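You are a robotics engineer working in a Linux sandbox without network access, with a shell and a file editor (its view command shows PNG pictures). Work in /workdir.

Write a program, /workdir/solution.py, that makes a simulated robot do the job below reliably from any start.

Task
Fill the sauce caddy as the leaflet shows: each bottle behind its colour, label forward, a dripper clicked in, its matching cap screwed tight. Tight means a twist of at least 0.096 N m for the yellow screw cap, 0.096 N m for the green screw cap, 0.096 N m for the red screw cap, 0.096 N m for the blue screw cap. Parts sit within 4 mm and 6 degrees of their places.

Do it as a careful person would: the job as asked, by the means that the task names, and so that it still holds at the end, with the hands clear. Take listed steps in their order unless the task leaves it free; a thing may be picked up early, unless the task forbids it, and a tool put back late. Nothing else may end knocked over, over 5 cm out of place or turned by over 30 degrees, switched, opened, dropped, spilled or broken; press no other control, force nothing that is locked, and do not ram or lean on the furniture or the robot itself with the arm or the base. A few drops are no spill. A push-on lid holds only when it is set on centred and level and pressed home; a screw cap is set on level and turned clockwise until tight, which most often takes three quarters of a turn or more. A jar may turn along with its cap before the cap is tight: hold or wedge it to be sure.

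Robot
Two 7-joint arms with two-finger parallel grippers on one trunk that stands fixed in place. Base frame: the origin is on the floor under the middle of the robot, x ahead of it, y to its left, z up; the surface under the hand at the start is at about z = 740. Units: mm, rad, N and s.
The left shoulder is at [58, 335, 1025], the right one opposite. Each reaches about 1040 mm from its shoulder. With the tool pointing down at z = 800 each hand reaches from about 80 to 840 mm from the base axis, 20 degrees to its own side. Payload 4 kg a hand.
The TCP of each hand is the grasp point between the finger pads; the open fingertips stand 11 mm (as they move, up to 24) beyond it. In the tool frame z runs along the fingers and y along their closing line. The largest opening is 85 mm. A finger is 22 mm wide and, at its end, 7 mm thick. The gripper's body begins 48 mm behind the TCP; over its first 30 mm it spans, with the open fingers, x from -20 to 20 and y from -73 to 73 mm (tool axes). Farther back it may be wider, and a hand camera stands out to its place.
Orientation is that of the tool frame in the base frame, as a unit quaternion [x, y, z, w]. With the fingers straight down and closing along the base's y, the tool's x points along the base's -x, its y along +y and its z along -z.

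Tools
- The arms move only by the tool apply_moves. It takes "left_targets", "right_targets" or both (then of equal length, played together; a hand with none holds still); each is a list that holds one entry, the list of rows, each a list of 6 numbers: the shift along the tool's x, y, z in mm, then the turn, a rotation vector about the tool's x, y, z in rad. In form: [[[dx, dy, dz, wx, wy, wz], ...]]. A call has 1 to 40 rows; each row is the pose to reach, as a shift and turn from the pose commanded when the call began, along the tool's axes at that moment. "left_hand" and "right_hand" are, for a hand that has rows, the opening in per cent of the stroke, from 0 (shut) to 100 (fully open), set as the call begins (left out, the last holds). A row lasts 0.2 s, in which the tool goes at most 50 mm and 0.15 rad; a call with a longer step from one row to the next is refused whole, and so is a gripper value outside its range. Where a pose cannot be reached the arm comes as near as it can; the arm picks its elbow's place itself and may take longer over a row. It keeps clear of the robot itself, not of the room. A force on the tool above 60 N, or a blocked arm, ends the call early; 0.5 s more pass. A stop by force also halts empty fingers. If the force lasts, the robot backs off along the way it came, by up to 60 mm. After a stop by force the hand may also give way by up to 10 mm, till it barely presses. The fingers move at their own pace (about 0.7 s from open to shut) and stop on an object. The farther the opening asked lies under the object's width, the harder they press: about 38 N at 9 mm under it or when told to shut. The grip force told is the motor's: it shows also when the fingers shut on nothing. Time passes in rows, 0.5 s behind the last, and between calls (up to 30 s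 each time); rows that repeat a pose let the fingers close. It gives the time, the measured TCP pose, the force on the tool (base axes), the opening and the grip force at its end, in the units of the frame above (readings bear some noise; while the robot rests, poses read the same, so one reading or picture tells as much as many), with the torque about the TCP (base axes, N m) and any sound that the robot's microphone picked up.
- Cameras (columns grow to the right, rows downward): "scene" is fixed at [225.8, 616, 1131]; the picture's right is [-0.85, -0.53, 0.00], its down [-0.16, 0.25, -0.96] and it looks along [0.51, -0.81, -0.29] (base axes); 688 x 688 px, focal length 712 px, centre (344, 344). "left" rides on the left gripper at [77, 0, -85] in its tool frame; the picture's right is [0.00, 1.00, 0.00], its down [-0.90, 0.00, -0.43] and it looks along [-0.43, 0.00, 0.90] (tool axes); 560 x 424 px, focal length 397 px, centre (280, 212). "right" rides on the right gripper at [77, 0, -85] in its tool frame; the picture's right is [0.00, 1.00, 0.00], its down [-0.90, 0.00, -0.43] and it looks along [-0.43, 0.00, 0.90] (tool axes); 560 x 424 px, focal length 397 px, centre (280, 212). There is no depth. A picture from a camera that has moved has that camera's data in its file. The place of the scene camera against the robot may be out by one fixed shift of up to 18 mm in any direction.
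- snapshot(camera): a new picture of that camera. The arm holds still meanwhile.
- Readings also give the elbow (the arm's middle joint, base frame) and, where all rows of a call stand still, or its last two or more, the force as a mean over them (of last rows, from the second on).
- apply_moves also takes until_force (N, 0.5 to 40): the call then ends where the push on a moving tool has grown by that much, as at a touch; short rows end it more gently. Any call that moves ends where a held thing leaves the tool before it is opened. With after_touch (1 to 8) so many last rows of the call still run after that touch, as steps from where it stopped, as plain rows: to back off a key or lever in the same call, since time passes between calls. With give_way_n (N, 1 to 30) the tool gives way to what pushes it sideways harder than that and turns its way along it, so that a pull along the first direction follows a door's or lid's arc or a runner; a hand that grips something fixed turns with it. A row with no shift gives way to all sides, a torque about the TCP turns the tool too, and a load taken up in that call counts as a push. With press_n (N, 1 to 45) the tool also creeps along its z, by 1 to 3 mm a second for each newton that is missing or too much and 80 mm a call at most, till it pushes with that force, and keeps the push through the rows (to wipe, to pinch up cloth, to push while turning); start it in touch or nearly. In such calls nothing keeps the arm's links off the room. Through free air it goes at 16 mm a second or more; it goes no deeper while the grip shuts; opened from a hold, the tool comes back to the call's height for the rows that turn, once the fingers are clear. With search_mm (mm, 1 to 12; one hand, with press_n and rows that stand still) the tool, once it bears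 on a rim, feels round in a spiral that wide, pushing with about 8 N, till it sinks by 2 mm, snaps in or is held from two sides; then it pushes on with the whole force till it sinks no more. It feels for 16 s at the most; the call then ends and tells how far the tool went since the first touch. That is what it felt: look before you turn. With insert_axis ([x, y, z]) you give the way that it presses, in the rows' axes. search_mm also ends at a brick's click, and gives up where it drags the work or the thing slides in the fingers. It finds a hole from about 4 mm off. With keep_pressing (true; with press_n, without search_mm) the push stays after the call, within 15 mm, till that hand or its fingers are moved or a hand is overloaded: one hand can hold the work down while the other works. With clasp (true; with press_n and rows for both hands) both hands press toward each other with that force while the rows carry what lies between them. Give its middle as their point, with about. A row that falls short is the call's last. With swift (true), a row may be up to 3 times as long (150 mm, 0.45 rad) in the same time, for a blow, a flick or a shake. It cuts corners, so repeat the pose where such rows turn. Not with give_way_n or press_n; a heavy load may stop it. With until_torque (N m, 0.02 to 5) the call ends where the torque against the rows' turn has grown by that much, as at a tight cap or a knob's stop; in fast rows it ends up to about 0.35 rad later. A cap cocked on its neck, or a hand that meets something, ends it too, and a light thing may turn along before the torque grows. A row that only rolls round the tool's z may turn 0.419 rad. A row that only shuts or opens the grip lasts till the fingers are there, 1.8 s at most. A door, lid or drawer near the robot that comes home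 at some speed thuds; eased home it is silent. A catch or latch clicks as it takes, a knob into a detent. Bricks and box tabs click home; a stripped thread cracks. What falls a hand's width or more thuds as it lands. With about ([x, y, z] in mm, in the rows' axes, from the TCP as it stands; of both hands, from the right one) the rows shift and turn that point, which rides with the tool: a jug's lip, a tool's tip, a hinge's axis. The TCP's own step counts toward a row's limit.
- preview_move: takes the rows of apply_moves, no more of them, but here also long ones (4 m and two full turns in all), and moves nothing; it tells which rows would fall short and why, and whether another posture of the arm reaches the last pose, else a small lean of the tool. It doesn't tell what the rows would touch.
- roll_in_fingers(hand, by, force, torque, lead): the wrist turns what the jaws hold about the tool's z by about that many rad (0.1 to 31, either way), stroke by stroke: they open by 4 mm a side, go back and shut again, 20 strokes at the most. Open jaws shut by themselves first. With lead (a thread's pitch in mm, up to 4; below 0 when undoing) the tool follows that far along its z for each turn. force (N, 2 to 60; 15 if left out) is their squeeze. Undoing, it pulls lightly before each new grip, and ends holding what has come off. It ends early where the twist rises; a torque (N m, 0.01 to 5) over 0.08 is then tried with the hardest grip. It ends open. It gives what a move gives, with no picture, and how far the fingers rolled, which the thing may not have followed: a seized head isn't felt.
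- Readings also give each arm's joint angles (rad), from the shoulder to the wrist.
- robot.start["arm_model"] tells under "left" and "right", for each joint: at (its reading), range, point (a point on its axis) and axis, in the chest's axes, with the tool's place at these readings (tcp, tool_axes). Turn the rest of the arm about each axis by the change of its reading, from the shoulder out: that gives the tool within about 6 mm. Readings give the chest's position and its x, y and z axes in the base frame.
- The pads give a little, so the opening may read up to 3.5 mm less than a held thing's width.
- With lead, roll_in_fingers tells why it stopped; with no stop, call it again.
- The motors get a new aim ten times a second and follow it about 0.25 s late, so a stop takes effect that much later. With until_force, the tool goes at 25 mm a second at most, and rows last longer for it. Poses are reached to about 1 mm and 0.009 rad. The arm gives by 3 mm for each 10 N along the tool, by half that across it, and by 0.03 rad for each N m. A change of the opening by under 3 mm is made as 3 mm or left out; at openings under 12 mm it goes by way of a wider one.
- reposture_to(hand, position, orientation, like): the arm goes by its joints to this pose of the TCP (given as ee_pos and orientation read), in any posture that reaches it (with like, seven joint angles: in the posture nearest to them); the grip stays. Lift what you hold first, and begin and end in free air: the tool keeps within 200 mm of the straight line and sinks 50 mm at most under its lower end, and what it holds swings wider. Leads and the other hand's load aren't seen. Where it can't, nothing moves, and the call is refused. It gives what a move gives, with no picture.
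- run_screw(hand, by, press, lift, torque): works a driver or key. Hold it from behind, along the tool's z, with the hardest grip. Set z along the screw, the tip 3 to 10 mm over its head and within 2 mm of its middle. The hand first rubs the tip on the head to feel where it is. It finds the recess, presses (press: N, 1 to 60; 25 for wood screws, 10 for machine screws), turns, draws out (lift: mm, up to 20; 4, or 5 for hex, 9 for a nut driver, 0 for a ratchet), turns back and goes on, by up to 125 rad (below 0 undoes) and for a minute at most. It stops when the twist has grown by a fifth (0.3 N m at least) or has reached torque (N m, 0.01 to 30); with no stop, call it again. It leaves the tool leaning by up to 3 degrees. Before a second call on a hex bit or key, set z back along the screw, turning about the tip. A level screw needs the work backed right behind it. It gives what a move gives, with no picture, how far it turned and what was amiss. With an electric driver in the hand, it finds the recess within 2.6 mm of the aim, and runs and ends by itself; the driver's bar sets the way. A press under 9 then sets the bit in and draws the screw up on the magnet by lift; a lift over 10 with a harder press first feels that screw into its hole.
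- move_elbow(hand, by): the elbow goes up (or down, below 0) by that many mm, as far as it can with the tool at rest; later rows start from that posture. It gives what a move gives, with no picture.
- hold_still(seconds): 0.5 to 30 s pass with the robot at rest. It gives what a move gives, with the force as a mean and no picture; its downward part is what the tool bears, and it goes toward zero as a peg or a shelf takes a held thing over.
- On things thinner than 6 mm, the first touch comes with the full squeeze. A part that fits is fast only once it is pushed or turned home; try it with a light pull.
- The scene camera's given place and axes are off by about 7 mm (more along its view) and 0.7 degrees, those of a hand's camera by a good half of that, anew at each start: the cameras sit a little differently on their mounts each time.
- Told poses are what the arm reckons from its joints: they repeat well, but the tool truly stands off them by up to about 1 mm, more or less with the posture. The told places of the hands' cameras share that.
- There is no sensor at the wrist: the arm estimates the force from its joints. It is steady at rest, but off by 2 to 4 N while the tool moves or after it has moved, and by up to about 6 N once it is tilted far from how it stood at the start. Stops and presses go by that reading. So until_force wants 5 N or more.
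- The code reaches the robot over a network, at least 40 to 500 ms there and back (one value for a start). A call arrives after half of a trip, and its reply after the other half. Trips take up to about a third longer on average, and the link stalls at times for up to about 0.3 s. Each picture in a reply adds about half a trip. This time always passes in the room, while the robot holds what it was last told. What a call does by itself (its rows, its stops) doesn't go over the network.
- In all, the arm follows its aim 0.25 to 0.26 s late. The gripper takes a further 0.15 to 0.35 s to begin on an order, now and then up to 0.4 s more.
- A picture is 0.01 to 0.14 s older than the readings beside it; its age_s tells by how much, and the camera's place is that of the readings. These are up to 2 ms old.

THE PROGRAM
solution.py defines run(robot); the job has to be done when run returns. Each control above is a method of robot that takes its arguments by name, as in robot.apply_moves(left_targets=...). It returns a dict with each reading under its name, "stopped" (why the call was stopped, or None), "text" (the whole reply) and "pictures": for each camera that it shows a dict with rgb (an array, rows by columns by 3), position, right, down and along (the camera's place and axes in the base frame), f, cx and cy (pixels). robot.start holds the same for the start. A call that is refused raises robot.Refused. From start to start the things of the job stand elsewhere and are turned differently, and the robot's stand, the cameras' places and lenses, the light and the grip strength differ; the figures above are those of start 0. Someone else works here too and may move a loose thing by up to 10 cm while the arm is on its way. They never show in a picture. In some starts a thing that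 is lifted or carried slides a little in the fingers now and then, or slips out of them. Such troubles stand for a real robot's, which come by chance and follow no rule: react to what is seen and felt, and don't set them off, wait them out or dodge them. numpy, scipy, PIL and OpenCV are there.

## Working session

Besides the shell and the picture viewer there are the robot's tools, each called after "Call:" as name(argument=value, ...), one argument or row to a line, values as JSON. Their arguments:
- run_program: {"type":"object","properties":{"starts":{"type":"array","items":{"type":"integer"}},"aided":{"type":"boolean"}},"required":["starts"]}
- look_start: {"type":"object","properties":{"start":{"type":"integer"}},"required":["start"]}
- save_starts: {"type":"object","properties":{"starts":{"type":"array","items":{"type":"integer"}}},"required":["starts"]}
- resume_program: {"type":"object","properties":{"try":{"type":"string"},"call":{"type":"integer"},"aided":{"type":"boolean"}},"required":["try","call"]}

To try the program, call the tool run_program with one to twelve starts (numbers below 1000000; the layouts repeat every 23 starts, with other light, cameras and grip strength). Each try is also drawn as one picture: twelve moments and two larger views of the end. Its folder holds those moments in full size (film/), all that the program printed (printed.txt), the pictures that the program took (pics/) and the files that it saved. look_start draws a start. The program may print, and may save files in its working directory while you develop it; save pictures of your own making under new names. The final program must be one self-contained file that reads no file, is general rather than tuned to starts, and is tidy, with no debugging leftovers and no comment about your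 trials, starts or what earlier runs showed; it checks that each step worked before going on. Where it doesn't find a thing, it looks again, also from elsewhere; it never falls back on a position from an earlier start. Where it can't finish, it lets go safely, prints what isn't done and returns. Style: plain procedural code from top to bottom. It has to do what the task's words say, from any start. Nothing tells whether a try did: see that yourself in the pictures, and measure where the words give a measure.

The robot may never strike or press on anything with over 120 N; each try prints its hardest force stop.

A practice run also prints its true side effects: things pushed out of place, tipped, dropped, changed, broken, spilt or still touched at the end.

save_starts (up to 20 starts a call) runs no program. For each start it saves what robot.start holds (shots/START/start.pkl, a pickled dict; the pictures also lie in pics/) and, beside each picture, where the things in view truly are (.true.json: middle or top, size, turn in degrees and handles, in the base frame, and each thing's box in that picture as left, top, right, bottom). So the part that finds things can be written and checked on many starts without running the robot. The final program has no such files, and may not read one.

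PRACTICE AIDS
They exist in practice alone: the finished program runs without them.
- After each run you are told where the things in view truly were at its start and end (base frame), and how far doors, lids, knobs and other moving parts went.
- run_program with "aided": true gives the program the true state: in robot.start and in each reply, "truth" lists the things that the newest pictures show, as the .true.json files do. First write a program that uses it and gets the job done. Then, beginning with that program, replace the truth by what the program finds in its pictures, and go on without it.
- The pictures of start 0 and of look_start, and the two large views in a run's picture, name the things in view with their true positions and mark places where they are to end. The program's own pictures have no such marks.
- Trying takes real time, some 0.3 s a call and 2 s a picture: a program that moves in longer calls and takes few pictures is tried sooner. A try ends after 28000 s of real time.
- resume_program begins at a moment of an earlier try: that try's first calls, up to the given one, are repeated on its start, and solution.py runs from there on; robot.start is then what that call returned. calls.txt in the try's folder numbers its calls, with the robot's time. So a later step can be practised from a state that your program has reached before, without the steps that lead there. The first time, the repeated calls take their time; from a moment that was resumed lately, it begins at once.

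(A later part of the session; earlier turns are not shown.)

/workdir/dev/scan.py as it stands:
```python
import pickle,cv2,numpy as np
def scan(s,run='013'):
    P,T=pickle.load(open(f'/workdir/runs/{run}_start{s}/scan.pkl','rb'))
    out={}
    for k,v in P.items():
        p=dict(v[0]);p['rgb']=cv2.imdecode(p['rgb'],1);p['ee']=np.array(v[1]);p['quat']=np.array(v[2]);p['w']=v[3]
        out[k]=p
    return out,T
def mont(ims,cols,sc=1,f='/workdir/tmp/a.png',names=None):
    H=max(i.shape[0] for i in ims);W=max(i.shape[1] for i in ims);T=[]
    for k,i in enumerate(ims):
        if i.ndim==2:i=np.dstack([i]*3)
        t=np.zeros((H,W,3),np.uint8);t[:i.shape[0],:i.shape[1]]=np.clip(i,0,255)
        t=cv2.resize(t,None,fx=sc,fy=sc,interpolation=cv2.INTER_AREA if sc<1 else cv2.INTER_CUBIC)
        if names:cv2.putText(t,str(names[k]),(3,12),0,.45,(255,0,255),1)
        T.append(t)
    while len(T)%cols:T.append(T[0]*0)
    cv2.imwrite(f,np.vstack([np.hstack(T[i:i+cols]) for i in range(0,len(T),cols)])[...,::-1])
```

```bash
cd /workdir/runs/014_start1; grep -vE "caddy score|neck score|round|stroke|cap at|press" notes.txt | cut -c1-200 | head -130
```

```text
19/5 find caddy ([764.06  15.46  36.  ] -4.062) 0.877 [0.03 0.02 0.11 0.02]
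26/8 calibrate 9 [0.32 0.69 5.26] [0.05 0.11 0.03] [762.74  15.1   36.86  -4.09] 0.238 0.051
26/8 spot 34 ((637 -115 0.840) (576 69 0.780) (565 -91 0.750) (566 177 0.650) (664 -339 0.370) (772 -54 0.370))
26/8 spot 32 ((637 95 0.830) (636 -1 0.820) (638 143 0.790) (636 47 0.760))
26/8 small blue:[ 637 -115   34] yellow:[576  69  34] green:[565 -91  34] red:[566 177  34] ([637  95  32] [636  -1  32] [638 143  32] [636  47  32])
26/8 spot 113 ((674 -331 0.710) (688 -174 0.600) (573 -182 0.540) (775 -286 0.470) (570 157 0.460) (865 -187 0.380) (866 -261 0.350) (866 -235 0.340))
32/10 label 2.425 0.964 [0.96 0.79 0.39]
32/10 bottle blue ([ 674.01 -330.5   109.  ] 2.425)
37/12 label -10.306 0.991 [0.2  0.9  0.99]
37/12 bottle red ([ 687.59 -173.62  109.  ] -10.306)
42/14 label -0.526 0.878 [0.88 0.43 0.84]
42/14 bottle green ([ 573.54 -182.01  109.  ] -0.526)
48/16 label -13.387 0.589 [-0.57 -0.59 -0.27]
48/16 bottle yellow ([ 774.57 -285.7   109.  ] -13.387)
48/16 room blue:3.441 red:-9.203 green:30.456 yellow:1.211
51/17 pocket green [773.25  48.58   0.  ] -4.093 1.003 ([773.2   48.61  36.  ] -4.014 1.004)
58/18 settle [-0.01  0.71 -1.06] [ 0.24 -0.31 -0.12]
61/20 foot [-46.11   0.4   61.38]
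65/21 foot [-45.88   0.35  61.6 ]
65/21 follow [ 0.03 -0.19  0.  ] -0.011 1.003
70/21 settle [ 0.23  0.33 -0.04] [-0.06  0.12 -0.23]
72/22 seat 0 0 10.264 (2.200 -0.500 1.100)
77/23 seated green [ -0.29  -0.27 119.  ]
77/23 room blue:3.603 red:16.045 yellow:1.211
79/24 pocket red [768.47 -19.62   0.  ] -4.151 1.000 ([768.32 -19.43  36.  ] -4.213 1.003)
85/25 settle [ 0.03 -0.2   0.44] [-0.01  0.11  0.1 ]
88/27 foot [-46.81   0.3   61.68]
92/28 foot [-46.14   0.15  62.29]
92/28 follow [-0.44  0.06  0.  ] -0.003 1.004
97/28 settle [ 0.3  -0.55  0.07] [0.22 0.11 0.06]
99/29 seat 0 0 14.272 (3.000 1.600 1.200)
104/30 seated red [  0.19  -0.3  119.  ]
104/30 room blue:58.063 yellow:1.211
106/31 pocket blue [763.06 -87.31   0.  ] -4.204 0.994 ([763.29 -87.24  36.  ] -4.135 1.000)
113/32 settle [-0.26  1.19 -0.26] [-0.47 -0.1   0.09]
116/34 foot [-46.16  -0.58  62.11]
117/34 PRINT Trying again: the bottle slipped out of the fingers
133/40 find caddy ([762.85  14.86  36.  ] -4.106) 0.742 [0.04 0.02 0.13 0.03]
133/40 spot 34 ((637 -115 0.780) (576 69 0.770) (566 -91 0.770) (566 177 0.650) (665 -343 0.390) (691 -346 0.370) (792 37 0.360))
133/40 spot 32 ((636 -1 0.830) (638 143 0.800) (637 95 0.800) (637 47 0.790))
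133/40 small blue:[ 637 -115   34] yellow:[576  69  34] green:[566 -91  34] red:[566 177  34] ([636  -1  32] [638 143  32] [637  95  32] [637  47  32])
133/40 spot 113 ((677 -331 0.670) (775 -286 0.530) (574 161 0.470) (770 -17 0.460) (867 -184 0.360) (865 -209 0.360) (776 47 0.320) (572 -87 0.320))
138/42 label 2.856 0.927 [0.93 0.71 0.33]
138/42 bottle blue ([ 677.19 -330.88  109.  ] 2.856)
143/44 label -13.788 0.562 [-0.54 -0.56 -0.35]
143/44 bottle yellow ([ 774.75 -285.55  109.  ] -13.788)
143/44 room blue:55.395 yellow:-0.256
146/45 pocket blue [763.09 -87.25   0.  ] -4.108 0.995 ([763.24 -87.17  36.  ] -4.318 1.000)
153/46 settle [ 0.49 -0.28 -0.06] [-0.2   0.01 -0.11]
156/48 foot [-46.5   -0.35  61.79]
160/49 foot [-46.72   0.4   61.59]
160/49 follow [-0.39 -0.5   0.  ] 0.024 1.006
165/49 settle [ 0.59 -0.14  0.1 ] [-0.03  0.12  0.04]
167/50 seat 0 0 9.903 (3.000 0.700 0.100)
172/51 seated blue [  0.32  -0.32 119.  ]
172/51 room yellow:68.206
175/52 pocket yellow [778.41 116.75   0.  ] -4.078 1.004 ([778.22 116.71  36.  ] -4.051 1.005)
183/53 settle [ 0.1  -0.01 -0.26] [ 0.29 -0.05 -0.12]
186/55 foot [-46.28   0.15  61.72]
191/56 foot None
191/56 follow [-0.68  0.07  0.  ] 0.045 1.004
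196/56 settle [-0.12 -0.04  2.6 ] [-0.32 -0.23 -0.22]
198/57 seat 0 0 43.602 (3.500 -0.200 0.400)
202/57 settle [-0.21  0.12  2.5 ] [ 0.31 -0.36  0.03]
204/58 seat 0.800 0 43.302 (3.700 -1.400 1.600)
208/58 settle [-0.12  0.2   2.5 ] [ 0.19 -0.35  0.35]
210/59 seat -0.800 0 43.402 (4.000 -0.700 1.800)
214/59 settle [ 0.53 -1.14  2.7 ] [ 0.09  0.12 -0.31]
216/60 seat 0 0.800 43.402 (3.600 -0.500 1.400)
220/60 settle [-0.16  0.26  2.5 ] [ 0.14 -0.35 -0.16]
222/61 seat 0 -0.800 43.202 (5.000 1.300 0.400)
226/61 settle [-0.51  0.87  2.7 ] [-0.1  -0.09 -0.13]
228/62 seat 1.600 0 43.602 (2.500 -0.200 1.400)
232/62 settle [-0.02  0.04  2.1 ] [ 0.24 -0.5  -0.12]
234/63 seat -1.600 0 43.202 (3.100 1.000 -0.100)
235/63 PRINT Trying again: the yellow bottle did not go into its pocket
259/69 find caddy ([762.73  14.97  36.  ] -4.096) 0.725 [0.04 0.04 0.11 0.03]
259/69 spot 34 ((637 -115 0.780) (576 70 0.710) (566 177 0.640) (566 -91 0.630) (789 30 0.350))
259/69 spot 32 ((636 -1 0.820) (638 143 0.780) (637 95 0.780) (636 47 0.780))
259/69 small blue:[ 637 -115   34] yellow:[576  70  34] red:[566 177  34] green:[566 -91  34] ([636  -1  32] [638 143  32] [637  95  32] [636  47  32])
259/69 spot 113 ((780 -287 0.500) (769 -17 0.440) (579 167 0.420) (765 -88 0.420) (629 20 0.400) (869 -282 0.370) (868 -257 0.370) (576 -83 0.350))
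264/71 label -13.607 0.545 [-0.52 -0.55 -0.36]
264/71 bottle yellow ([ 780.37 -286.74  109.  ] -13.607)
264/71 room yellow:68.206
268/72 pocket yellow [778.22 116.8    0.  ] -4.032 1.004 ([778.12 116.69  36.  ] -3.960 1.001)
276/73 settle [0.47 0.38 0.54] [ 0.38 -0.06  0.1 ]
279/75 foot [-46.86   0.34  61.87]
284/76 foot [-49.74  -2.13  59.29]
284/76 follow [0.05 0.04 0.  ] -0.046 1.003
289/76 settle [ 0.14 -0.66  0.  ] [0.44 0.11 0.02]
291/77 seat 0 0 39.804 (4.200 1.500 0.000)
295/77 settle [-0.06  0.3  -1.  ] [ 0.24 -0.1   0.2 ]
297/78 seat 0.800 0 39.604 (3.600 0.500 1.000)
301/78 settle [-0.06  0.19  0.2 ] [-0.01  0.12  0.22]
303/79 seat -0.800 0 15.504 (3.000 1.300 -1.100)
308/80 seated yellow [  0.22  -0.27 119.  ]
316/83 spot 34 ((576 70 0.770) (567 176 0.770) (637 -115 0.770) (566 -90 0.730) (819 26 0.390) (756 -89 0.360) (773 125 0.340))
316/83 spot 32 ((637 95 0.790) (636 -1 0.780) (637 47 0.780) (638 143 0.730))
316/83 small yellow:[576  70  34] red:[567 176  34] blue:[ 637 -115   34] green:[566 -90  34] ([637  95  32] [636  -1  32] [637  47  32] [638 143  32])
319/84 pick dripper [638 143  32] 25 9.947
326/85 settle [-0.34  0.1  -0.06] [ 0.43 -0.16 -0.23]
329/87 gripped ([637.37 142.94  32.  ] 1.004)
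332/88 carried [-2.67  0.26 15.07] [-3.06 -0.4  14.72]
332/88 oblique [778.26 116.91 119.  ] [778.76 117.13 119.  ]
336/88 settle [ 0.07 -0.02  0.15] [-0.23 -0.11 -0.08]
337/88 touch 0 0 143.450
340/88 EXTRA heard: snap
345/89 pick dripper [637  47  32] 25 9.968
352/90 settle [-0.07  0.77 -0.96] [ 0.03 -0.29  0.23]
355/92 gripped ([635.81  47.44  32.  ] 1.012)
358/93 carried [-2.11  0.51 13.81] [-2.41 -0.25 13.54]
358/93 oblique [772.68  48.13 119.  ] [774.09  48.75 119.  ]
362/93 settle [0.37 0.98 0.56] [ 0.22 -0.29 -0.37]
363/93 touch 0 0 143.463
368/93 EXTRA heard: snap
373/94 pick dripper [636  -1  32] 20 9.980
381/95 settle [ 0.08 -0.07 -0.46] [-0.11  0.11 -0.17]
384/97 gripped ([635.85  -1.74  32.  ] 1.003)
387/98 carried [-2.4  -0.35 14.55] [-2.2  -0.03 14.73]
387/98 oblique [768.51 -19.9  119.  ] [770.1  -19.46 119.  ]
391/98 settle [0.23 0.35 0.02] [-0.03  0.05  0.16]
392/98 touch 0 0 143.319
394/98 EXTRA heard: snap
399/99 pick dripper [637  95  32] 25 9.988
407/100 settle [ 0.02  0.57 -0.16] [ 0.18  0.31 -0.18]
410/102 gripped ([636.35  95.63  32.  ] 1.014)
414/103 carried [-2.61  0.64 14.48] [-2.74 -0.08 14.36]
414/103 oblique [763.69 -87.84 119.  ] [765.01 -87.21 119.  ]
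418/103 settle [ 0.7  -0.53  0.03] [0.38 0.21 0.33]
419/103 touch 0 0 143.132
```

View /workdir/runs/014_start1/film.png

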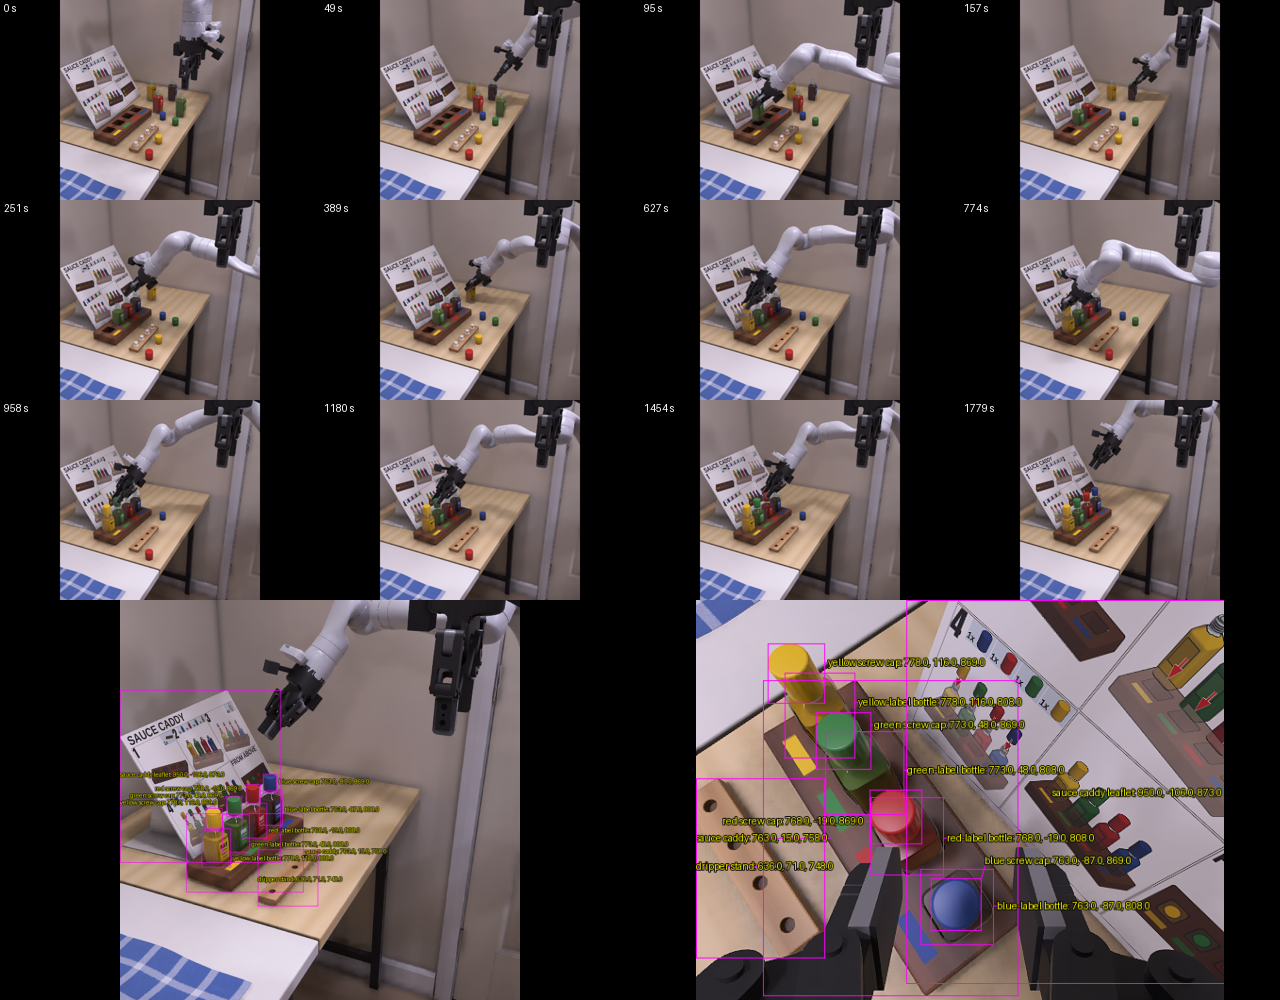

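```bash
cd /workdir; ls; ls src runs | head -80; wc -l src/main.py; cat src/build.sh; cat src/devtail.py; cat src/o.py
```

```text
__pycache__
dev
pics
runs
shots
solution.py
src
start0
tmp
runs:
002_start1
004_start0
005_start0
006_start0
007_start0
008_start0
009_start0
010_start0
011_start0
012_start0
013_start1
013_start2
013_start3
013_start4
013_start5
013_start6
013_start7
013_start8
014_start1

src:
M.pkl
M2.pkl
build.sh
devtail.py
main.py
o.py
t.py
t1.py
t2.py
t3.py
t4.py
t5.py
t6.py
t7.py
t8.py
t9.py
u1.py
v.py
1027 src/main.py
#!/bin/bash
cd /workdir/src
if [ "$1" = final ]; then grep -v '#D$' main.py > ../solution.py; else cat main.py devtail.py > ../solution.py; fi
python -m py_compile ../solution.py


import pickle, time
np.set_printoptions(precision=2, suppress=True, linewidth=250, legacy='1.25')
PICS = []
LOG = open('notes.txt', 'w')
DEV = {'n': 0, 'truth': []}
def fmt(a):
    if isinstance(a, (float, np.floating)): return '%.3f' % a
    if isinstance(a, (tuple, list)): return '(' + ' '.join(fmt(b) for b in a) + ')'
    if isinstance(a, dict): return ' '.join(k + ':' + fmt(b) for k, b in a.items())
    return str(a)
def note(*a):
    LOG.write('%d/%d ' % (DEV['n'], len(PICS) - 1) + ' '.join(fmt(b) for b in a) + '\n'); LOG.flush()
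def truth(n):
    return [(t['centre'], t['yaw'], t['tilt']) for t in DEV['truth'] if n in t['name']]
def keep(pic):
    PICS.append(pic)
    if len(PICS) > 3: PICS[-4] = None
    d = {k: v for k, v in pic.items() if k not in ('rgb', 'clear')}
    d['png'] = cv2.imencode('.png', pic['rgb'].astype(np.uint8))[1]
    d['state'] = {k: v for k, v in state.items() if k not in ('reply', 'survey')}
    d['truth'] = DEV['truth']; d['call'] = DEV['n']
    pickle.dump(d, open('p%03d.pkl' % (len(PICS) - 1), 'wb'))
class Spy:
    def __init__(s, r): s.r = r; s.start = r.start; s.Refused = r.Refused; s.f = open('moves.txt', 'w')
    def __getattr__(s, name):
        def f(**k):
            DEV['n'] += 1
            r = getattr(s.r, name)(**k)
            if r.get('truth'): DEV['truth'] = r['truth']
            if 'right_ee_pos' in r:
                extra = [l for l in r['text'].split('\n') if not l.startswith(('left', 'right', 'chest', 'clock', 'truth', 'stopped', 'hardest', 'stops so'))]
                s.f.write('%d %s t%s %s F%s T%s w%s %s J%s E%s %s %s\n' % (DEV['n'], name[:5], r['clock'], r['right_ee_pos'], r['right_ft_force'], r['right_ft_torque'], r['right_gripper_width'], r['right_finger_force'], r['right_joint angles'], r['right_elbow'], r['stopped'] or '', extra or '')); s.f.flush()
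                if extra: note('EXTRA', ' | '.join(extra)[:200])
            return r
        return f
_print = print
def print(*a):
    note('PRINT', *a); _print(*a)
_run = run
def run(robot):
    t = time.time()
    _run(Spy(robot))
    _print('calls', DEV['n'], 'pics', len(PICS), 'clock', state['reply']['clock'], 'real', round(time.time() - t))
import sys,os,pickle,glob
sys.path.insert(0,'/workdir/dev')
from scan import scan,mont
os.chdir('/workdir/tmp')
exec(open('/workdir/src/main.py').read())
exec(open('/workdir/src/devtail.py').read())
os.chdir('/workdir')
VERB=[True]
def note(*a):
    if VERB[0]:_print('  ',' '.join(fmt(b) for b in a))
print=_print
def reset():state.update(level=740.0, mount=np.zeros(6), eye=np.array([77.0, 0, -85]), held=None,capped=False, bottles={}, caps={}, drippers=[],wood=np.zeros(3))
def scanpics(s):
    P,T=scan(s);out={}
    for k,raw in P.items():
        l,_,r=np.linalg.svd(np.array([raw["right"], raw["down"], raw["along"]], float).T)
        pic={"rgb": np.asarray(raw["rgb"], np.float32), "position": np.array(raw["position"], float),"axes": l@r, "f": raw["f"], "centre": np.array([raw["cx"], raw["cy"]]) - 0.5,"tcp": raw['ee']-740*UP, "tool": Rotation.from_quat(raw['quat']).as_matrix(), "opening": raw['w']}
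        mask_fingers(pic);out[k]=pic
    return out,T
def load(run,n):
    d=pickle.load(open('/workdir/runs/%s/p%03d.pkl'%(run,n),'rb'))
    state.update(d['state']);d['rgb']=cv2.imdecode(d['png'],1).astype(np.float32);mask_fingers(d);return d
def show(run,ns,cols=3,sc=1,crop=None):
    ims=[load(run,n)['rgb'] for n in ns]
    if crop:ims=[i[crop[0]:crop[1],crop[2]:crop[3]] for i in ims]
    mont(ims,cols,sc,names=list(ns))
```

```bash
cd /workdir; sed -n 1,520p src/main.py
```

```text
"""Fill the sauce caddy: bottles into their pockets, drippers clicked in, caps screwed tight.

The right hand does the work. It leans forward to reach the caddy, with its camera on top and
looking down at what it grips. Positions are in mm along the base axes, with z counted from the
table top. Angles are in degrees. A check that fails raises RuntimeError, and the step is tried again.
"""
import cv2
import numpy as np
from scipy import ndimage
from scipy.optimize import least_squares, linear_sum_assignment
from scipy.spatial.transform import Rotation

UP = np.array([0.0, 0.0, 1.0])
COLOURS = ("yellow", "green", "red", "blue")

# The arm and the room.
SHOULDER = np.array([58.0, -335.0, 1025.0])
WRIST_LENGTH = 309.5
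WRIST_SPAN = (270, 722)
WRIST_LIMIT_Y = -365
PITCHES = (42, 45, 48, 51, 54, 57)
TRANSIT = 215
HOVER = 170

# The parts.
CADDY_TOP = 36
POCKET_FLOOR = 10
POCKET_SIDES = (102, 34, -34, -102)
BOTTLE_SHOULDER = 80
BOTTLE_RING = 109
BOTTLE_TOP = 116
NECK_TOP = POCKET_FLOOR + BOTTLE_TOP
DRIPPER_IN_STAND = 32
DRIPPER_LENGTH = 24
DRIPPER_TOP = NECK_TOP + 16
CAP_HEIGHT = 34
THREAD_START = NECK_TOP + 26
THREAD_PITCH = 3
CAP_TOP = NECK_TOP + 20.5

# Grips: the TCP's height, how far it stays behind the part's axis, the opening and the part's width.
GRIPS = {"bottle": (77, 7, 56, 42), "neck": (124, 6, 34, 20.5), "dripper": (44.5, 8, 24, 13.5),
         "cap": (38, 6, 42, 28.5)}

# Colours as (red against green, blue against both, lightness), relative to the table's wood.
TAG_TINTS = np.array([[0.02, -0.85, 0.05], [-0.7, 0.07, -0.08], [0.85, -0.22, -0.1], [-0.42, 0.97, -0.1]])
CAP_TINTS = np.array([[0.02, -0.42, 0.09], [-0.5, 0.16, -0.03], [0.47, 0.0, 0.03], [-0.26, 0.68, -0.02]])
SAUCE_TINTS = np.array([[0.1, -0.58, -0.12], [-0.28, -0.04, -0.11], [0.52, -0.16, -0.16], [0.03, 0.1, -0.24]])
WHITE_TINT = np.array([-0.13, 0.26, 0.16])

state = {}


# ---------------------------------------------------------------- geometry

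def heading(yaw):
    return np.array([np.cos(np.radians(yaw)), np.sin(np.radians(yaw)), 0.0])


def yaw_matrix(yaw):
    return np.array([heading(yaw), heading(yaw + 90), UP]).T


def attitude(yaw, pitch):
    """The tool's axes with the fingers leaning by pitch from straight down toward yaw."""
    return yaw_matrix(yaw) @ Rotation.from_euler("y", -pitch, degrees=True).as_matrix() @ np.diag([1.0, -1, -1])


def at_height(point, z):
    return np.array([point[0], point[1], z], float)


def apart(a, b):
    return np.hypot(a[0] - b[0], a[1] - b[1])


def wrapped(angle, period=360):
    return (angle + period / 2) % period - period / 2


def circle(radius, n=48):
    """An outline: rows of (point, outward normal)."""
    normals = np.array([heading(360 * i / n) for i in range(n)])
    return np.stack([radius * normals, normals], 1)


def rectangle(x, y, deep, wide, corner, spacing=2.0):
    rows = []
    for side in range(4):
        out, along = heading(90 * side), heading(90 * side + 90)
        reach, length = (deep, wide) if side % 2 == 0 else (wide, deep)
        for t in np.linspace(-1, 1, max(3, int((length - 2 * corner) / spacing))):
            rows.append([[x, y, 0] + out * reach / 2 + along * t * (length / 2 - corner), out])
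    return np.array(rows)


def turned(outline, yaw):
    return (outline @ yaw_matrix(yaw).T).transpose(1, 0, 2)


def level_grid(centre, half, step):
    n = np.round(np.broadcast_to(half, 2) / step).astype(int)
    x, y = np.meshgrid(np.arange(-n[0], n[0] + 1) * step, np.arange(-n[1], n[1] + 1) * step, indexing="ij")
    return np.stack([x, y, 0 * x], -1) + centre


TAGS = np.concatenate([rectangle(-34, y, 14, 44, 2) for y in POCKET_SIDES])
POCKETS = np.concatenate([rectangle(8, y, 43, 43, 7) for y in POCKET_SIDES])
CADDY = np.concatenate([TAGS, POCKETS, rectangle(0, 0, 110, 290, 6, 3)])
SQUARE = rectangle(0, 0, 40.5, 40.5, 7, 1.5)
RING = circle(10.8)
NECK = np.concatenate([circle(6.1), RING])
CAP = circle(14.25)
HOLE = circle(1.7, 24)
NOZZLE = np.concatenate([HOLE, circle(6.5)])


def hand_boxes(opening):
    """The hand as boxes in the tool frame: rows of (one corner, the opposite corner), fingers first."""
    h = opening / 2
    tip = np.interp(h, [0, 12, 21, 26, 42.5], [24, 23.2, 21, 19.3, 11])
    half = np.array([[[-11, h, tip - 8], [11, h + 8, tip]],
                     [[-11, h, tip - 42], [11, h + 14, tip - 7]],
                     [[-14, h - 3, tip - 60], [14, h + 32, tip - 41]],
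                     [[-20, 0, -60], [20, h + 38, -48]],
                     [[-20, 0, -95], [20, 73, -60]],
                     [[-55, 0, -160], [0, 30, -95]]])
    return np.stack([half, half * [1, -1, 1]], 1).reshape(-1, 2, 3)


def clearance(tcp, tool, opening, posts):
    """The gap between the hand and upright posts, given as rows of (x, y, radius, top)."""
    if not len(posts):
        return np.inf
    steps = np.stack(np.meshgrid(*[np.linspace(0, 1, n) for n in (5, 5, 7)]), -1).reshape(-1, 3)
    points = np.concatenate([a + steps * (b - a) for a, b in hand_boxes(opening)]) @ tool.T + tcp
    posts = np.array(posts)
    beside = np.linalg.norm(points[:, None, :2] - posts[:, :2], axis=2) - posts[:, 2]
    return np.maximum(beside, points[:, 2:] - posts[:, 3]).min()


def reachable(tcp, tool):
    wrist = tcp - WRIST_LENGTH * tool[:, 2]
    span = np.linalg.norm(wrist + state["level"] * UP - SHOULDER)
    return WRIST_SPAN[0] < span < WRIST_SPAN[1] and wrist[1] > WRIST_LIMIT_Y


def natural_yaw(point):
    return 0.7 * np.degrees(np.arctan2(point[1] - SHOULDER[1], point[0] - SHOULDER[0]))


def grip_point(kind, point, yaw):
    return at_height(point, GRIPS[kind][0]) - GRIPS[kind][1] * heading(yaw)


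def in_caddy(ahead, side, z):
    centre, yaw = state["caddy"]
    return at_height(centre + yaw_matrix(yaw) @ [ahead, side, 0], z)


def pocket(colour, z):
    return in_caddy(8, state["sides"][colour], z)


def bottle_posts(point, foot=0):
    return [[point[0], point[1], radius, foot + top] for radius, top in ((27, 83), (20, 93), (11.5, BOTTLE_TOP))]


def table_posts(skip=None):
    """All that is known to stand on the table, but for what stands at skip."""
    posts = [[*in_caddy(x, y, 0)[:2], 20, CADDY_TOP] for x in (-39, 0, 39) for y in np.linspace(-129, 129, 12)]
    posts += [[*point[:2], 14.5, CAP_HEIGHT] for point in state["caps"].values()]
    for point in state["drippers"]:
        posts += [[*point[:2], 7, DRIPPER_IN_STAND], [*point[:2], 32, 16]]
    for point, _ in state["bottles"].values():
        posts += bottle_posts(point)
    return [post for post in posts if skip is None or apart(post, skip) > 8]


# ---------------------------------------------------------------- moving

def tool_pose():
    reply = state["reply"]
    return reply["right_ee_pos"] - state["level"] * UP, Rotation.from_quat(reply["right_orientation"]).as_matrix()


def opening():
    return state["reply"]["right_gripper_width"]


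def rows_from(tcp, tool, poses):
    return [[np.r_[(p - tcp) @ tool, Rotation.from_matrix(tool.T @ r).as_rotvec()].tolist() for p, r in poses]]


def line(start, end, step, ease=False):
    """Poses from start to end, at most step mm and 0.13 rad apart."""
    twist = Rotation.from_matrix(start[1].T @ end[1]).as_rotvec()
    n = max(np.linalg.norm(end[0] - start[0]) / step, np.linalg.norm(twist) / 0.13, 1) * (1.5 if ease else 1)
    t = np.linspace(0, 1, int(np.ceil(n)) + 1)[1:]
    return [(start[0] + s * (end[0] - start[0]), start[1] @ Rotation.from_rotvec(s * twist).as_matrix())
            for s in (t * t * (3 - 2 * t) if ease else t)]


def play(robot, origin, poses, width=None, **options):
    """Run through poses. The origin is the measured pose in free air and the last aim in contact."""
    if width is not None:
        options["right_hand"] = float(np.clip(width / 0.85, 0, 100))
    reply = robot.apply_moves(right_targets=rows_from(*origin, poses), **options)
    state["reply"] = reply
    state["aim"] = tool_pose() if reply["stopped"] else poses[-1]
    if state["held"] and opening() < GRIPS[state["held"]["kind"]][3] - 4.5:
        kind, state["held"] = state["held"]["kind"], None
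        raise RuntimeError(f"the {kind} slipped out of the fingers")
    if reply["stopped"] and "until_force" not in options:
        raise RuntimeError(f"the arm was stopped: {reply['stopped']}")
    return reply


def move(robot, tcp, tool=None, step=40, width=None):
    start = tool_pose()
    play(robot, start, line(start, (tcp, start[1] if tool is None else tool), step, ease=True), width)
    if np.linalg.norm(tool_pose()[0] - tcp) > 6:
        raise RuntimeError("the arm fell short of its aim")


def set_fingers(robot, width):
    play(robot, state["aim"], [state["aim"]] * 4, width)


def tuck_elbow(robot):
    """Keep the elbow swung inward, away from the wall on the right."""
    tcp, tool = tool_pose()
    axis = tcp + state["level"] * UP - WRIST_LENGTH * tool[:, 2] - SHOULDER
    axis /= np.linalg.norm(axis)
    elbow = state["reply"]["right_elbow"] - SHOULDER
    elbow -= axis * (elbow @ axis)
    inward = np.cross(UP, axis) / np.linalg.norm(np.cross(UP, axis))
    swivel = np.arctan2(elbow @ inward, elbow @ np.cross(axis, inward))
    if swivel < 0.05: note("ELBOW OUT", np.degrees(swivel))  #D
    if 0.05 < swivel < 0.7:
        by = np.linalg.norm(elbow) * (np.cos(0.96) - np.cos(swivel))
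        state["reply"] = robot.move_elbow(hand="right", by=float(by))


def rise(robot, height=TRANSIT):
    tcp, _ = tool_pose()
    if tcp[2] < height - 3:
        move(robot, at_height(tcp, height))


def travel(robot, tcp, tool, width=None):
    """Go to a pose from above, crossing the table over everything that stands on it."""
    height = TRANSIT if state["held"] or state["capped"] else HOVER
    rise(robot, height)
    start, end = tool_pose(), (at_height(tcp, max(tcp[2], height)), tool)
    twist = Rotation.from_matrix(start[1].T @ tool).as_rotvec()
    legs = int(np.ceil(max(np.linalg.norm(end[0] - start[0]) / 170, np.linalg.norm(twist) / 0.55, 0.1)))
    for s in np.arange(1, legs + 1) / legs:
        move(robot, start[0] + s * (end[0] - start[0]), start[1] @ Rotation.from_rotvec(s * twist).as_matrix(),
             width=width)
        tuck_elbow(robot)
    if tcp[2] < height:
        move(robot, tcp, tool)


def settle(robot, tcp, tool):
    """Come down to a pose in shrinking steps, each of which takes out the error of the one before."""
    for above, step in ((12, 30), (5, 6), (0, 4)):
        move(robot, tcp + above * UP, tool, step)
    note("settle", tool_pose()[0] - tcp, np.degrees(Rotation.from_matrix(tool_pose()[1] @ tool.T).as_rotvec()))  #D


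def lower_to_touch(robot, depth, force=7, step=2.0):
    """Go straight down until the hand or its load bears on something; tell whether it did."""
    start = tool_pose()
    poses = line(start, (start[0] - depth * UP, start[1]), max(step, depth / 38))
    return bool(play(robot, start, poses, until_force=force)["stopped"])


def take(robot, kind):
    set_fingers(robot, 0)
    if abs(opening() - GRIPS[kind][3]) > 3.5:
        width = opening()
        set_fingers(robot, GRIPS[kind][2])
        raise RuntimeError(f"the fingers closed to {width} mm instead of on the {kind}")
    state["held"] = {"kind": kind, "from": tool_pose()}


def release(robot, width):
    state["held"] = None
    set_fingers(robot, width)
    move(robot, tool_pose()[0] + 25 * UP, step=15)


def set_down(robot, tcp, tool):
    travel(robot, at_height(tcp, TRANSIT), tool)
    move(robot, tcp + 20 * UP, tool, 25)
    lower_to_touch(robot, 30, 6)
    release(robot, GRIPS[state["held"]["kind"]][2])


def let_go(robot):
    """Put what the hand holds back where it came from, and lift the hand clear."""
    if state["held"]:
        set_down(robot, *state["held"]["from"])
    elif state["reply"]["right_finger_force"] > 5:
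        state["aim"] = tool_pose()
        release(robot, opening() + 9)
    rise(robot)


def get_ready(robot):
    """Park the left hand and roll the right one so that its camera comes out on top."""
    start = (robot.start["left_ee_pos"] * np.ones(3), Rotation.from_quat(robot.start["left_orientation"]).as_matrix())
    robot.apply_moves(left_targets=rows_from(*start, line(start, (np.array([300, 330, 1200]), start[1]), 40)))
    for _ in range(2):
        rows = [[0, 0, 0, 0, 0, np.pi / 8 * i] for i in range(1, 5)]
        state["reply"] = robot.apply_moves(right_targets=[rows], right_hand=100)


# ---------------------------------------------------------------- pictures

def camera(pic, mount=None):
    mount = state["mount"] if mount is None else mount
    position = pic["position"] + pic["axes"] @ mount[:3] - state["level"] * UP
    return position, pic["axes"] @ Rotation.from_rotvec(mount[3:]).as_matrix()


def project(pic, points, mount=None):
    position, axes = camera(pic, mount)
    q = (points - position) @ axes
    return q[..., :2] / np.maximum(q[..., 2:], 1.0) * pic["f"] + pic["centre"]


def mask_fingers(pic):
    hidden = np.zeros(pic["rgb"].shape[:2], np.uint8)
    for box in hand_boxes(pic["opening"])[:8]:
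        corners = np.stack(np.meshgrid(*box.T), -1).reshape(-1, 3) @ pic["tool"].T + pic["tcp"]
        cv2.fillConvexPoly(hidden, cv2.convexHull(np.round(project(pic, corners)).astype(np.int32)), 1)
    pic["clear"] = 1 - cv2.dilate(hidden, np.ones((3, 3), np.uint8)).astype(np.float32)


def look(robot):
    raw = robot.snapshot(camera="right")["pictures"]["right"]
    left, _, right = np.linalg.svd(np.array([raw["right"], raw["down"], raw["along"]], float).T)
    tcp, tool = tool_pose()
    pic = {"rgb": np.asarray(raw["rgb"], np.float32), "position": np.array(raw["position"], float),
           "axes": left @ right, "f": raw["f"], "centre": np.array([raw["cx"], raw["cy"]]) - 0.5,
           "tcp": tcp, "tool": tool, "opening": opening()}
    mask_fingers(pic)
    state["eye"] = (camera(pic)[0] - tcp) @ tool
    keep(pic)  #D
    return pic


def look_from(robot, point, height, yaw, pitch, width=85):
    """Take a picture with the camera straight over a point and the TCP at a height."""
    for turn in sorted(range(-60, 61, 5), key=abs):
        tool = attitude(yaw + turn, pitch)
        tcp = at_height(point - tool @ state["eye"], height)
        if reachable(tcp, tool):
            travel(robot, tcp, tool, None if state["held"] else width)
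            return look(robot)
    raise RuntimeError("the camera cannot get there")


def sample(pic, points):
    """The colours at a grid of points in space, and which of them the picture shows."""
    pixels = project(pic, points).astype(np.float32)
    colours = cv2.remap(pic["rgb"], pixels, None, cv2.INTER_CUBIC, borderMode=cv2.BORDER_REPLICATE)
    return np.maximum(colours, 0), cv2.remap(pic["clear"], pixels, None, cv2.INTER_LINEAR) > 0.99


def tint(pics, points):
    """The usual colour at some points, whatever the light; infinite where no picture shows them."""
    shown = [colours[seen] for colours, seen in (sample(pic, points.reshape(1, -1, 3)) for pic in pics)]
    red, green, blue = np.log(np.concatenate(shown) + 12).T
    if not len(red):
        return np.full(3, np.inf)
    return np.median([red - green, blue - (red + green) / 2, (red + green + blue) / 10], axis=1) - state["wood"]


def nearest_colour(value, tints):
    misses = np.linalg.norm(tints - value, axis=1)
    return COLOURS[misses.argmin()] if misses.min() < min(0.35, np.linalg.norm(value)) else None


def edge_field(colours, seen):
    """The direction of the edge at each point, as a doubled angle, fading out where edges are faint."""
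    gx = ndimage.gaussian_filter(colours, (1, 1, 0), order=(1, 0, 0))
    gy = ndimage.gaussian_filter(colours, (1, 1, 0), order=(0, 1, 0))
    faint = 0.04 * (ndimage.gaussian_filter(colours.mean(2), 2) + 25)
    scale = ndimage.binary_erosion(seen, iterations=2) / ((gx ** 2 + gy ** 2).sum(2) + faint ** 2)
    return np.float32([(gx ** 2 - gy ** 2).sum(2) * scale, (2 * gx * gy).sum(2) * scale])


def outline_score(field, outline, yaw, step):
    """For each place, how well the edges around it follow an outline: 1 at best."""
    points, normals = turned(outline, yaw)
    cells = np.round(points[:, :2] / step).astype(int)
    reach = np.abs(cells).max(0)
    score = 0
    for part, weight in zip(field, (normals[:, 0] ** 2 - normals[:, 1] ** 2, 2 * normals[:, 0] * normals[:, 1])):
        kernel = np.zeros(2 * reach + 1, np.float32)
        np.add.at(kernel, tuple((cells + reach).T), weight / len(cells))
        score = score + cv2.filter2D(part, -1, kernel, borderType=cv2.BORDER_CONSTANT)
    return score


def search(pic, outline, centre, within, step, yaws=(0,)):
    """The best place and yaw for a level outline near a centre, and its score."""
    grid = level_grid(centre, within + np.linalg.norm(outline[:, 0], axis=1).max() + 4 * step, step)
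    field = edge_field(*sample(pic, grid))
    near = np.linalg.norm(grid - centre, axis=2) <= within
    scores = np.array([outline_score(field, outline, yaw, step) * near for yaw in yaws])
    k, i, j = np.unravel_index(scores.argmax(), scores.shape)
    return grid[i, j], yaws[k], scores[k, i, j]


def edge_offsets(pic, points, normals, reach):
    """How far along each normal the strongest edge lies, and whether there is one."""
    t = np.linspace(-reach, reach, 25)
    colours, seen = sample(pic, points[:, None] + t[:, None] * normals[:, None])
    slope = np.linalg.norm(ndimage.gaussian_filter1d(colours, 1.5, axis=1, order=1, mode="nearest"), axis=2)
    best = slope.argmax(1)
    k = np.clip(best, 2, len(t) - 3)
    a, b, c = (slope[np.arange(len(k)), k + d] for d in (-1, 0, 1))
    offsets = t[k] + (t[1] - t[0]) * np.clip(0.5 * (c - a) / np.maximum(2 * b - a - c, 1e-6), -1, 1)
    return offsets, seen.all(1) & (k == best)


def refine(pic, outline, centre, yaw, reaches):
    """Fit a level outline to the edges near it; gives its centre, yaw and scale."""
    centre, scale = np.array(centre, float), 1.0
    for reach in reaches:
        arms, normals = turned(outline, yaw)
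        offsets, good = edge_offsets(pic, centre + scale * arms, normals, reach)
        rows = np.c_[normals[:, :2], np.cross(arms, normals)[:, 2], (arms * normals).sum(1)]
        weight = good * 1.0
        for _ in range(6):
            change = np.linalg.solve(rows.T * weight @ rows + 0.01 * np.eye(4), rows.T * weight @ offsets)
            weight = good / (1 + ((offsets - rows @ change) / (0.15 * reach)) ** 2)
        centre[:2] += change[:2]
        yaw += np.degrees(change[2])
        scale += change[3]
    return centre, yaw, scale


def true_place(pic, centre, scale):
    """Where an outline stands that looked larger by scale than it is."""
    eye = camera(pic)[0]
    return eye + (centre - eye) / scale


# ---------------------------------------------------------------- finding the parts

SURVEY = ((600, -280, 0, 36), (720, -290, 0, 25), (720, -110, 5, 25), (700, 70, 20, 28), (580, 110, 20, 28),
          (580, -90, 10, 28))
NEAR_SURVEY = ((590, -140, 10, 30), (590, 0, 15, 30), (590, 140, 20, 30))


def survey(robot, views, shift=0):
    return [look_from(robot, np.array([x + shift, y + shift, 0]), 290 - shift, yaw, pitch)
            for x, y, yaw, pitch in views]


def spot(pics, outline, z, least):
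    """The places on the table, best first, where the pictures agree on a round outline at a height."""
    grid = level_grid(np.array([690, -80, z]), (190, 380), 1)
    total, count = 0, 0
    for pic in pics:
        colours, seen = sample(pic, grid)
        weight = ndimage.minimum_filter(seen, 15)
        total = total + weight * outline_score(edge_field(colours, seen), outline, 0, 1)
        count = count + weight
    score = total / (count + 0.4)
    peaks = (score == ndimage.maximum_filter(score, 31)) & (score > least)
    note("spot", z, [(int(p[0]), int(p[1]), round(float(s), 2)) for s, p in sorted(zip(score[peaks], grid[peaks].tolist()), reverse=True)[:8]])  #D
    return list(grid[peaks][np.argsort(-score[peaks])])


def spot_small_parts(pics):
    state["caps"] = {}
    for point in spot(pics, CAP, CAP_HEIGHT, 0.33):
        colour = nearest_colour(tint(pics, point + circle(9)[:, 0]), CAP_TINTS)
        if colour:
            state["caps"].setdefault(colour, point)
    state["drippers"] = [point for point in spot(pics, NOZZLE, DRIPPER_IN_STAND, 0.33)
                         if np.linalg.norm(tint(pics, point + circle(4.2)[:, 0]) - WHITE_TINT) < 0.18][:4]
    note("small", state["caps"], state["drippers"])  #D


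def see_caddy(pic, centre, within, yaws):
    """The caddy's centre, yaw and apparent scale in a picture, or None."""
    centre, yaw, score = search(pic, CADDY, at_height(centre, CADDY_TOP), within, 2, yaws)
    note("caddy score", score)  #D
    return refine(pic, TAGS, centre, yaw, (4, 2.5, 2)) if score > 0.25 else None


def tag_misses(pics):
    """For each pocket's tag, how far its colour lies from each of the four."""
    tints = [tint(pics, in_caddy(-34, side, CADDY_TOP) + circle(4)[:, 0]) for side in POCKET_SIDES]
    return np.linalg.norm(np.array(tints)[:, None] - TAG_TINTS, axis=2)


def find_caddy(pics):
    """Find the caddy in the picture that shows it best, and read the order of its colours."""
    yaws = np.arange(-44, 45, 2)
    found = [search(pic, CADDY, np.array([750, 0, CADDY_TOP]), 190, 2, yaws) for pic in pics]
    best = np.argmax([score for _, _, score in found])
    state["caddy"] = refine(pics[best], TAGS, *found[best][:2], (4, 2.5, 2))[:2]
    misses = np.minimum(tag_misses(pics), 9)
    pockets, colours = linear_sum_assignment(misses)
    note("find caddy", state["caddy"], found[best][2], misses[pockets, colours])  #D
    if found[best][2] < 0.35 or misses[pockets, colours].max() > 0.5:
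        raise RuntimeError("the caddy was not found")
    state["sides"] = {COLOURS[c]: POCKET_SIDES[p] for p, c in zip(pockets, colours)}


def edge_misses(pic, points, tangents, pixels, mount):
```

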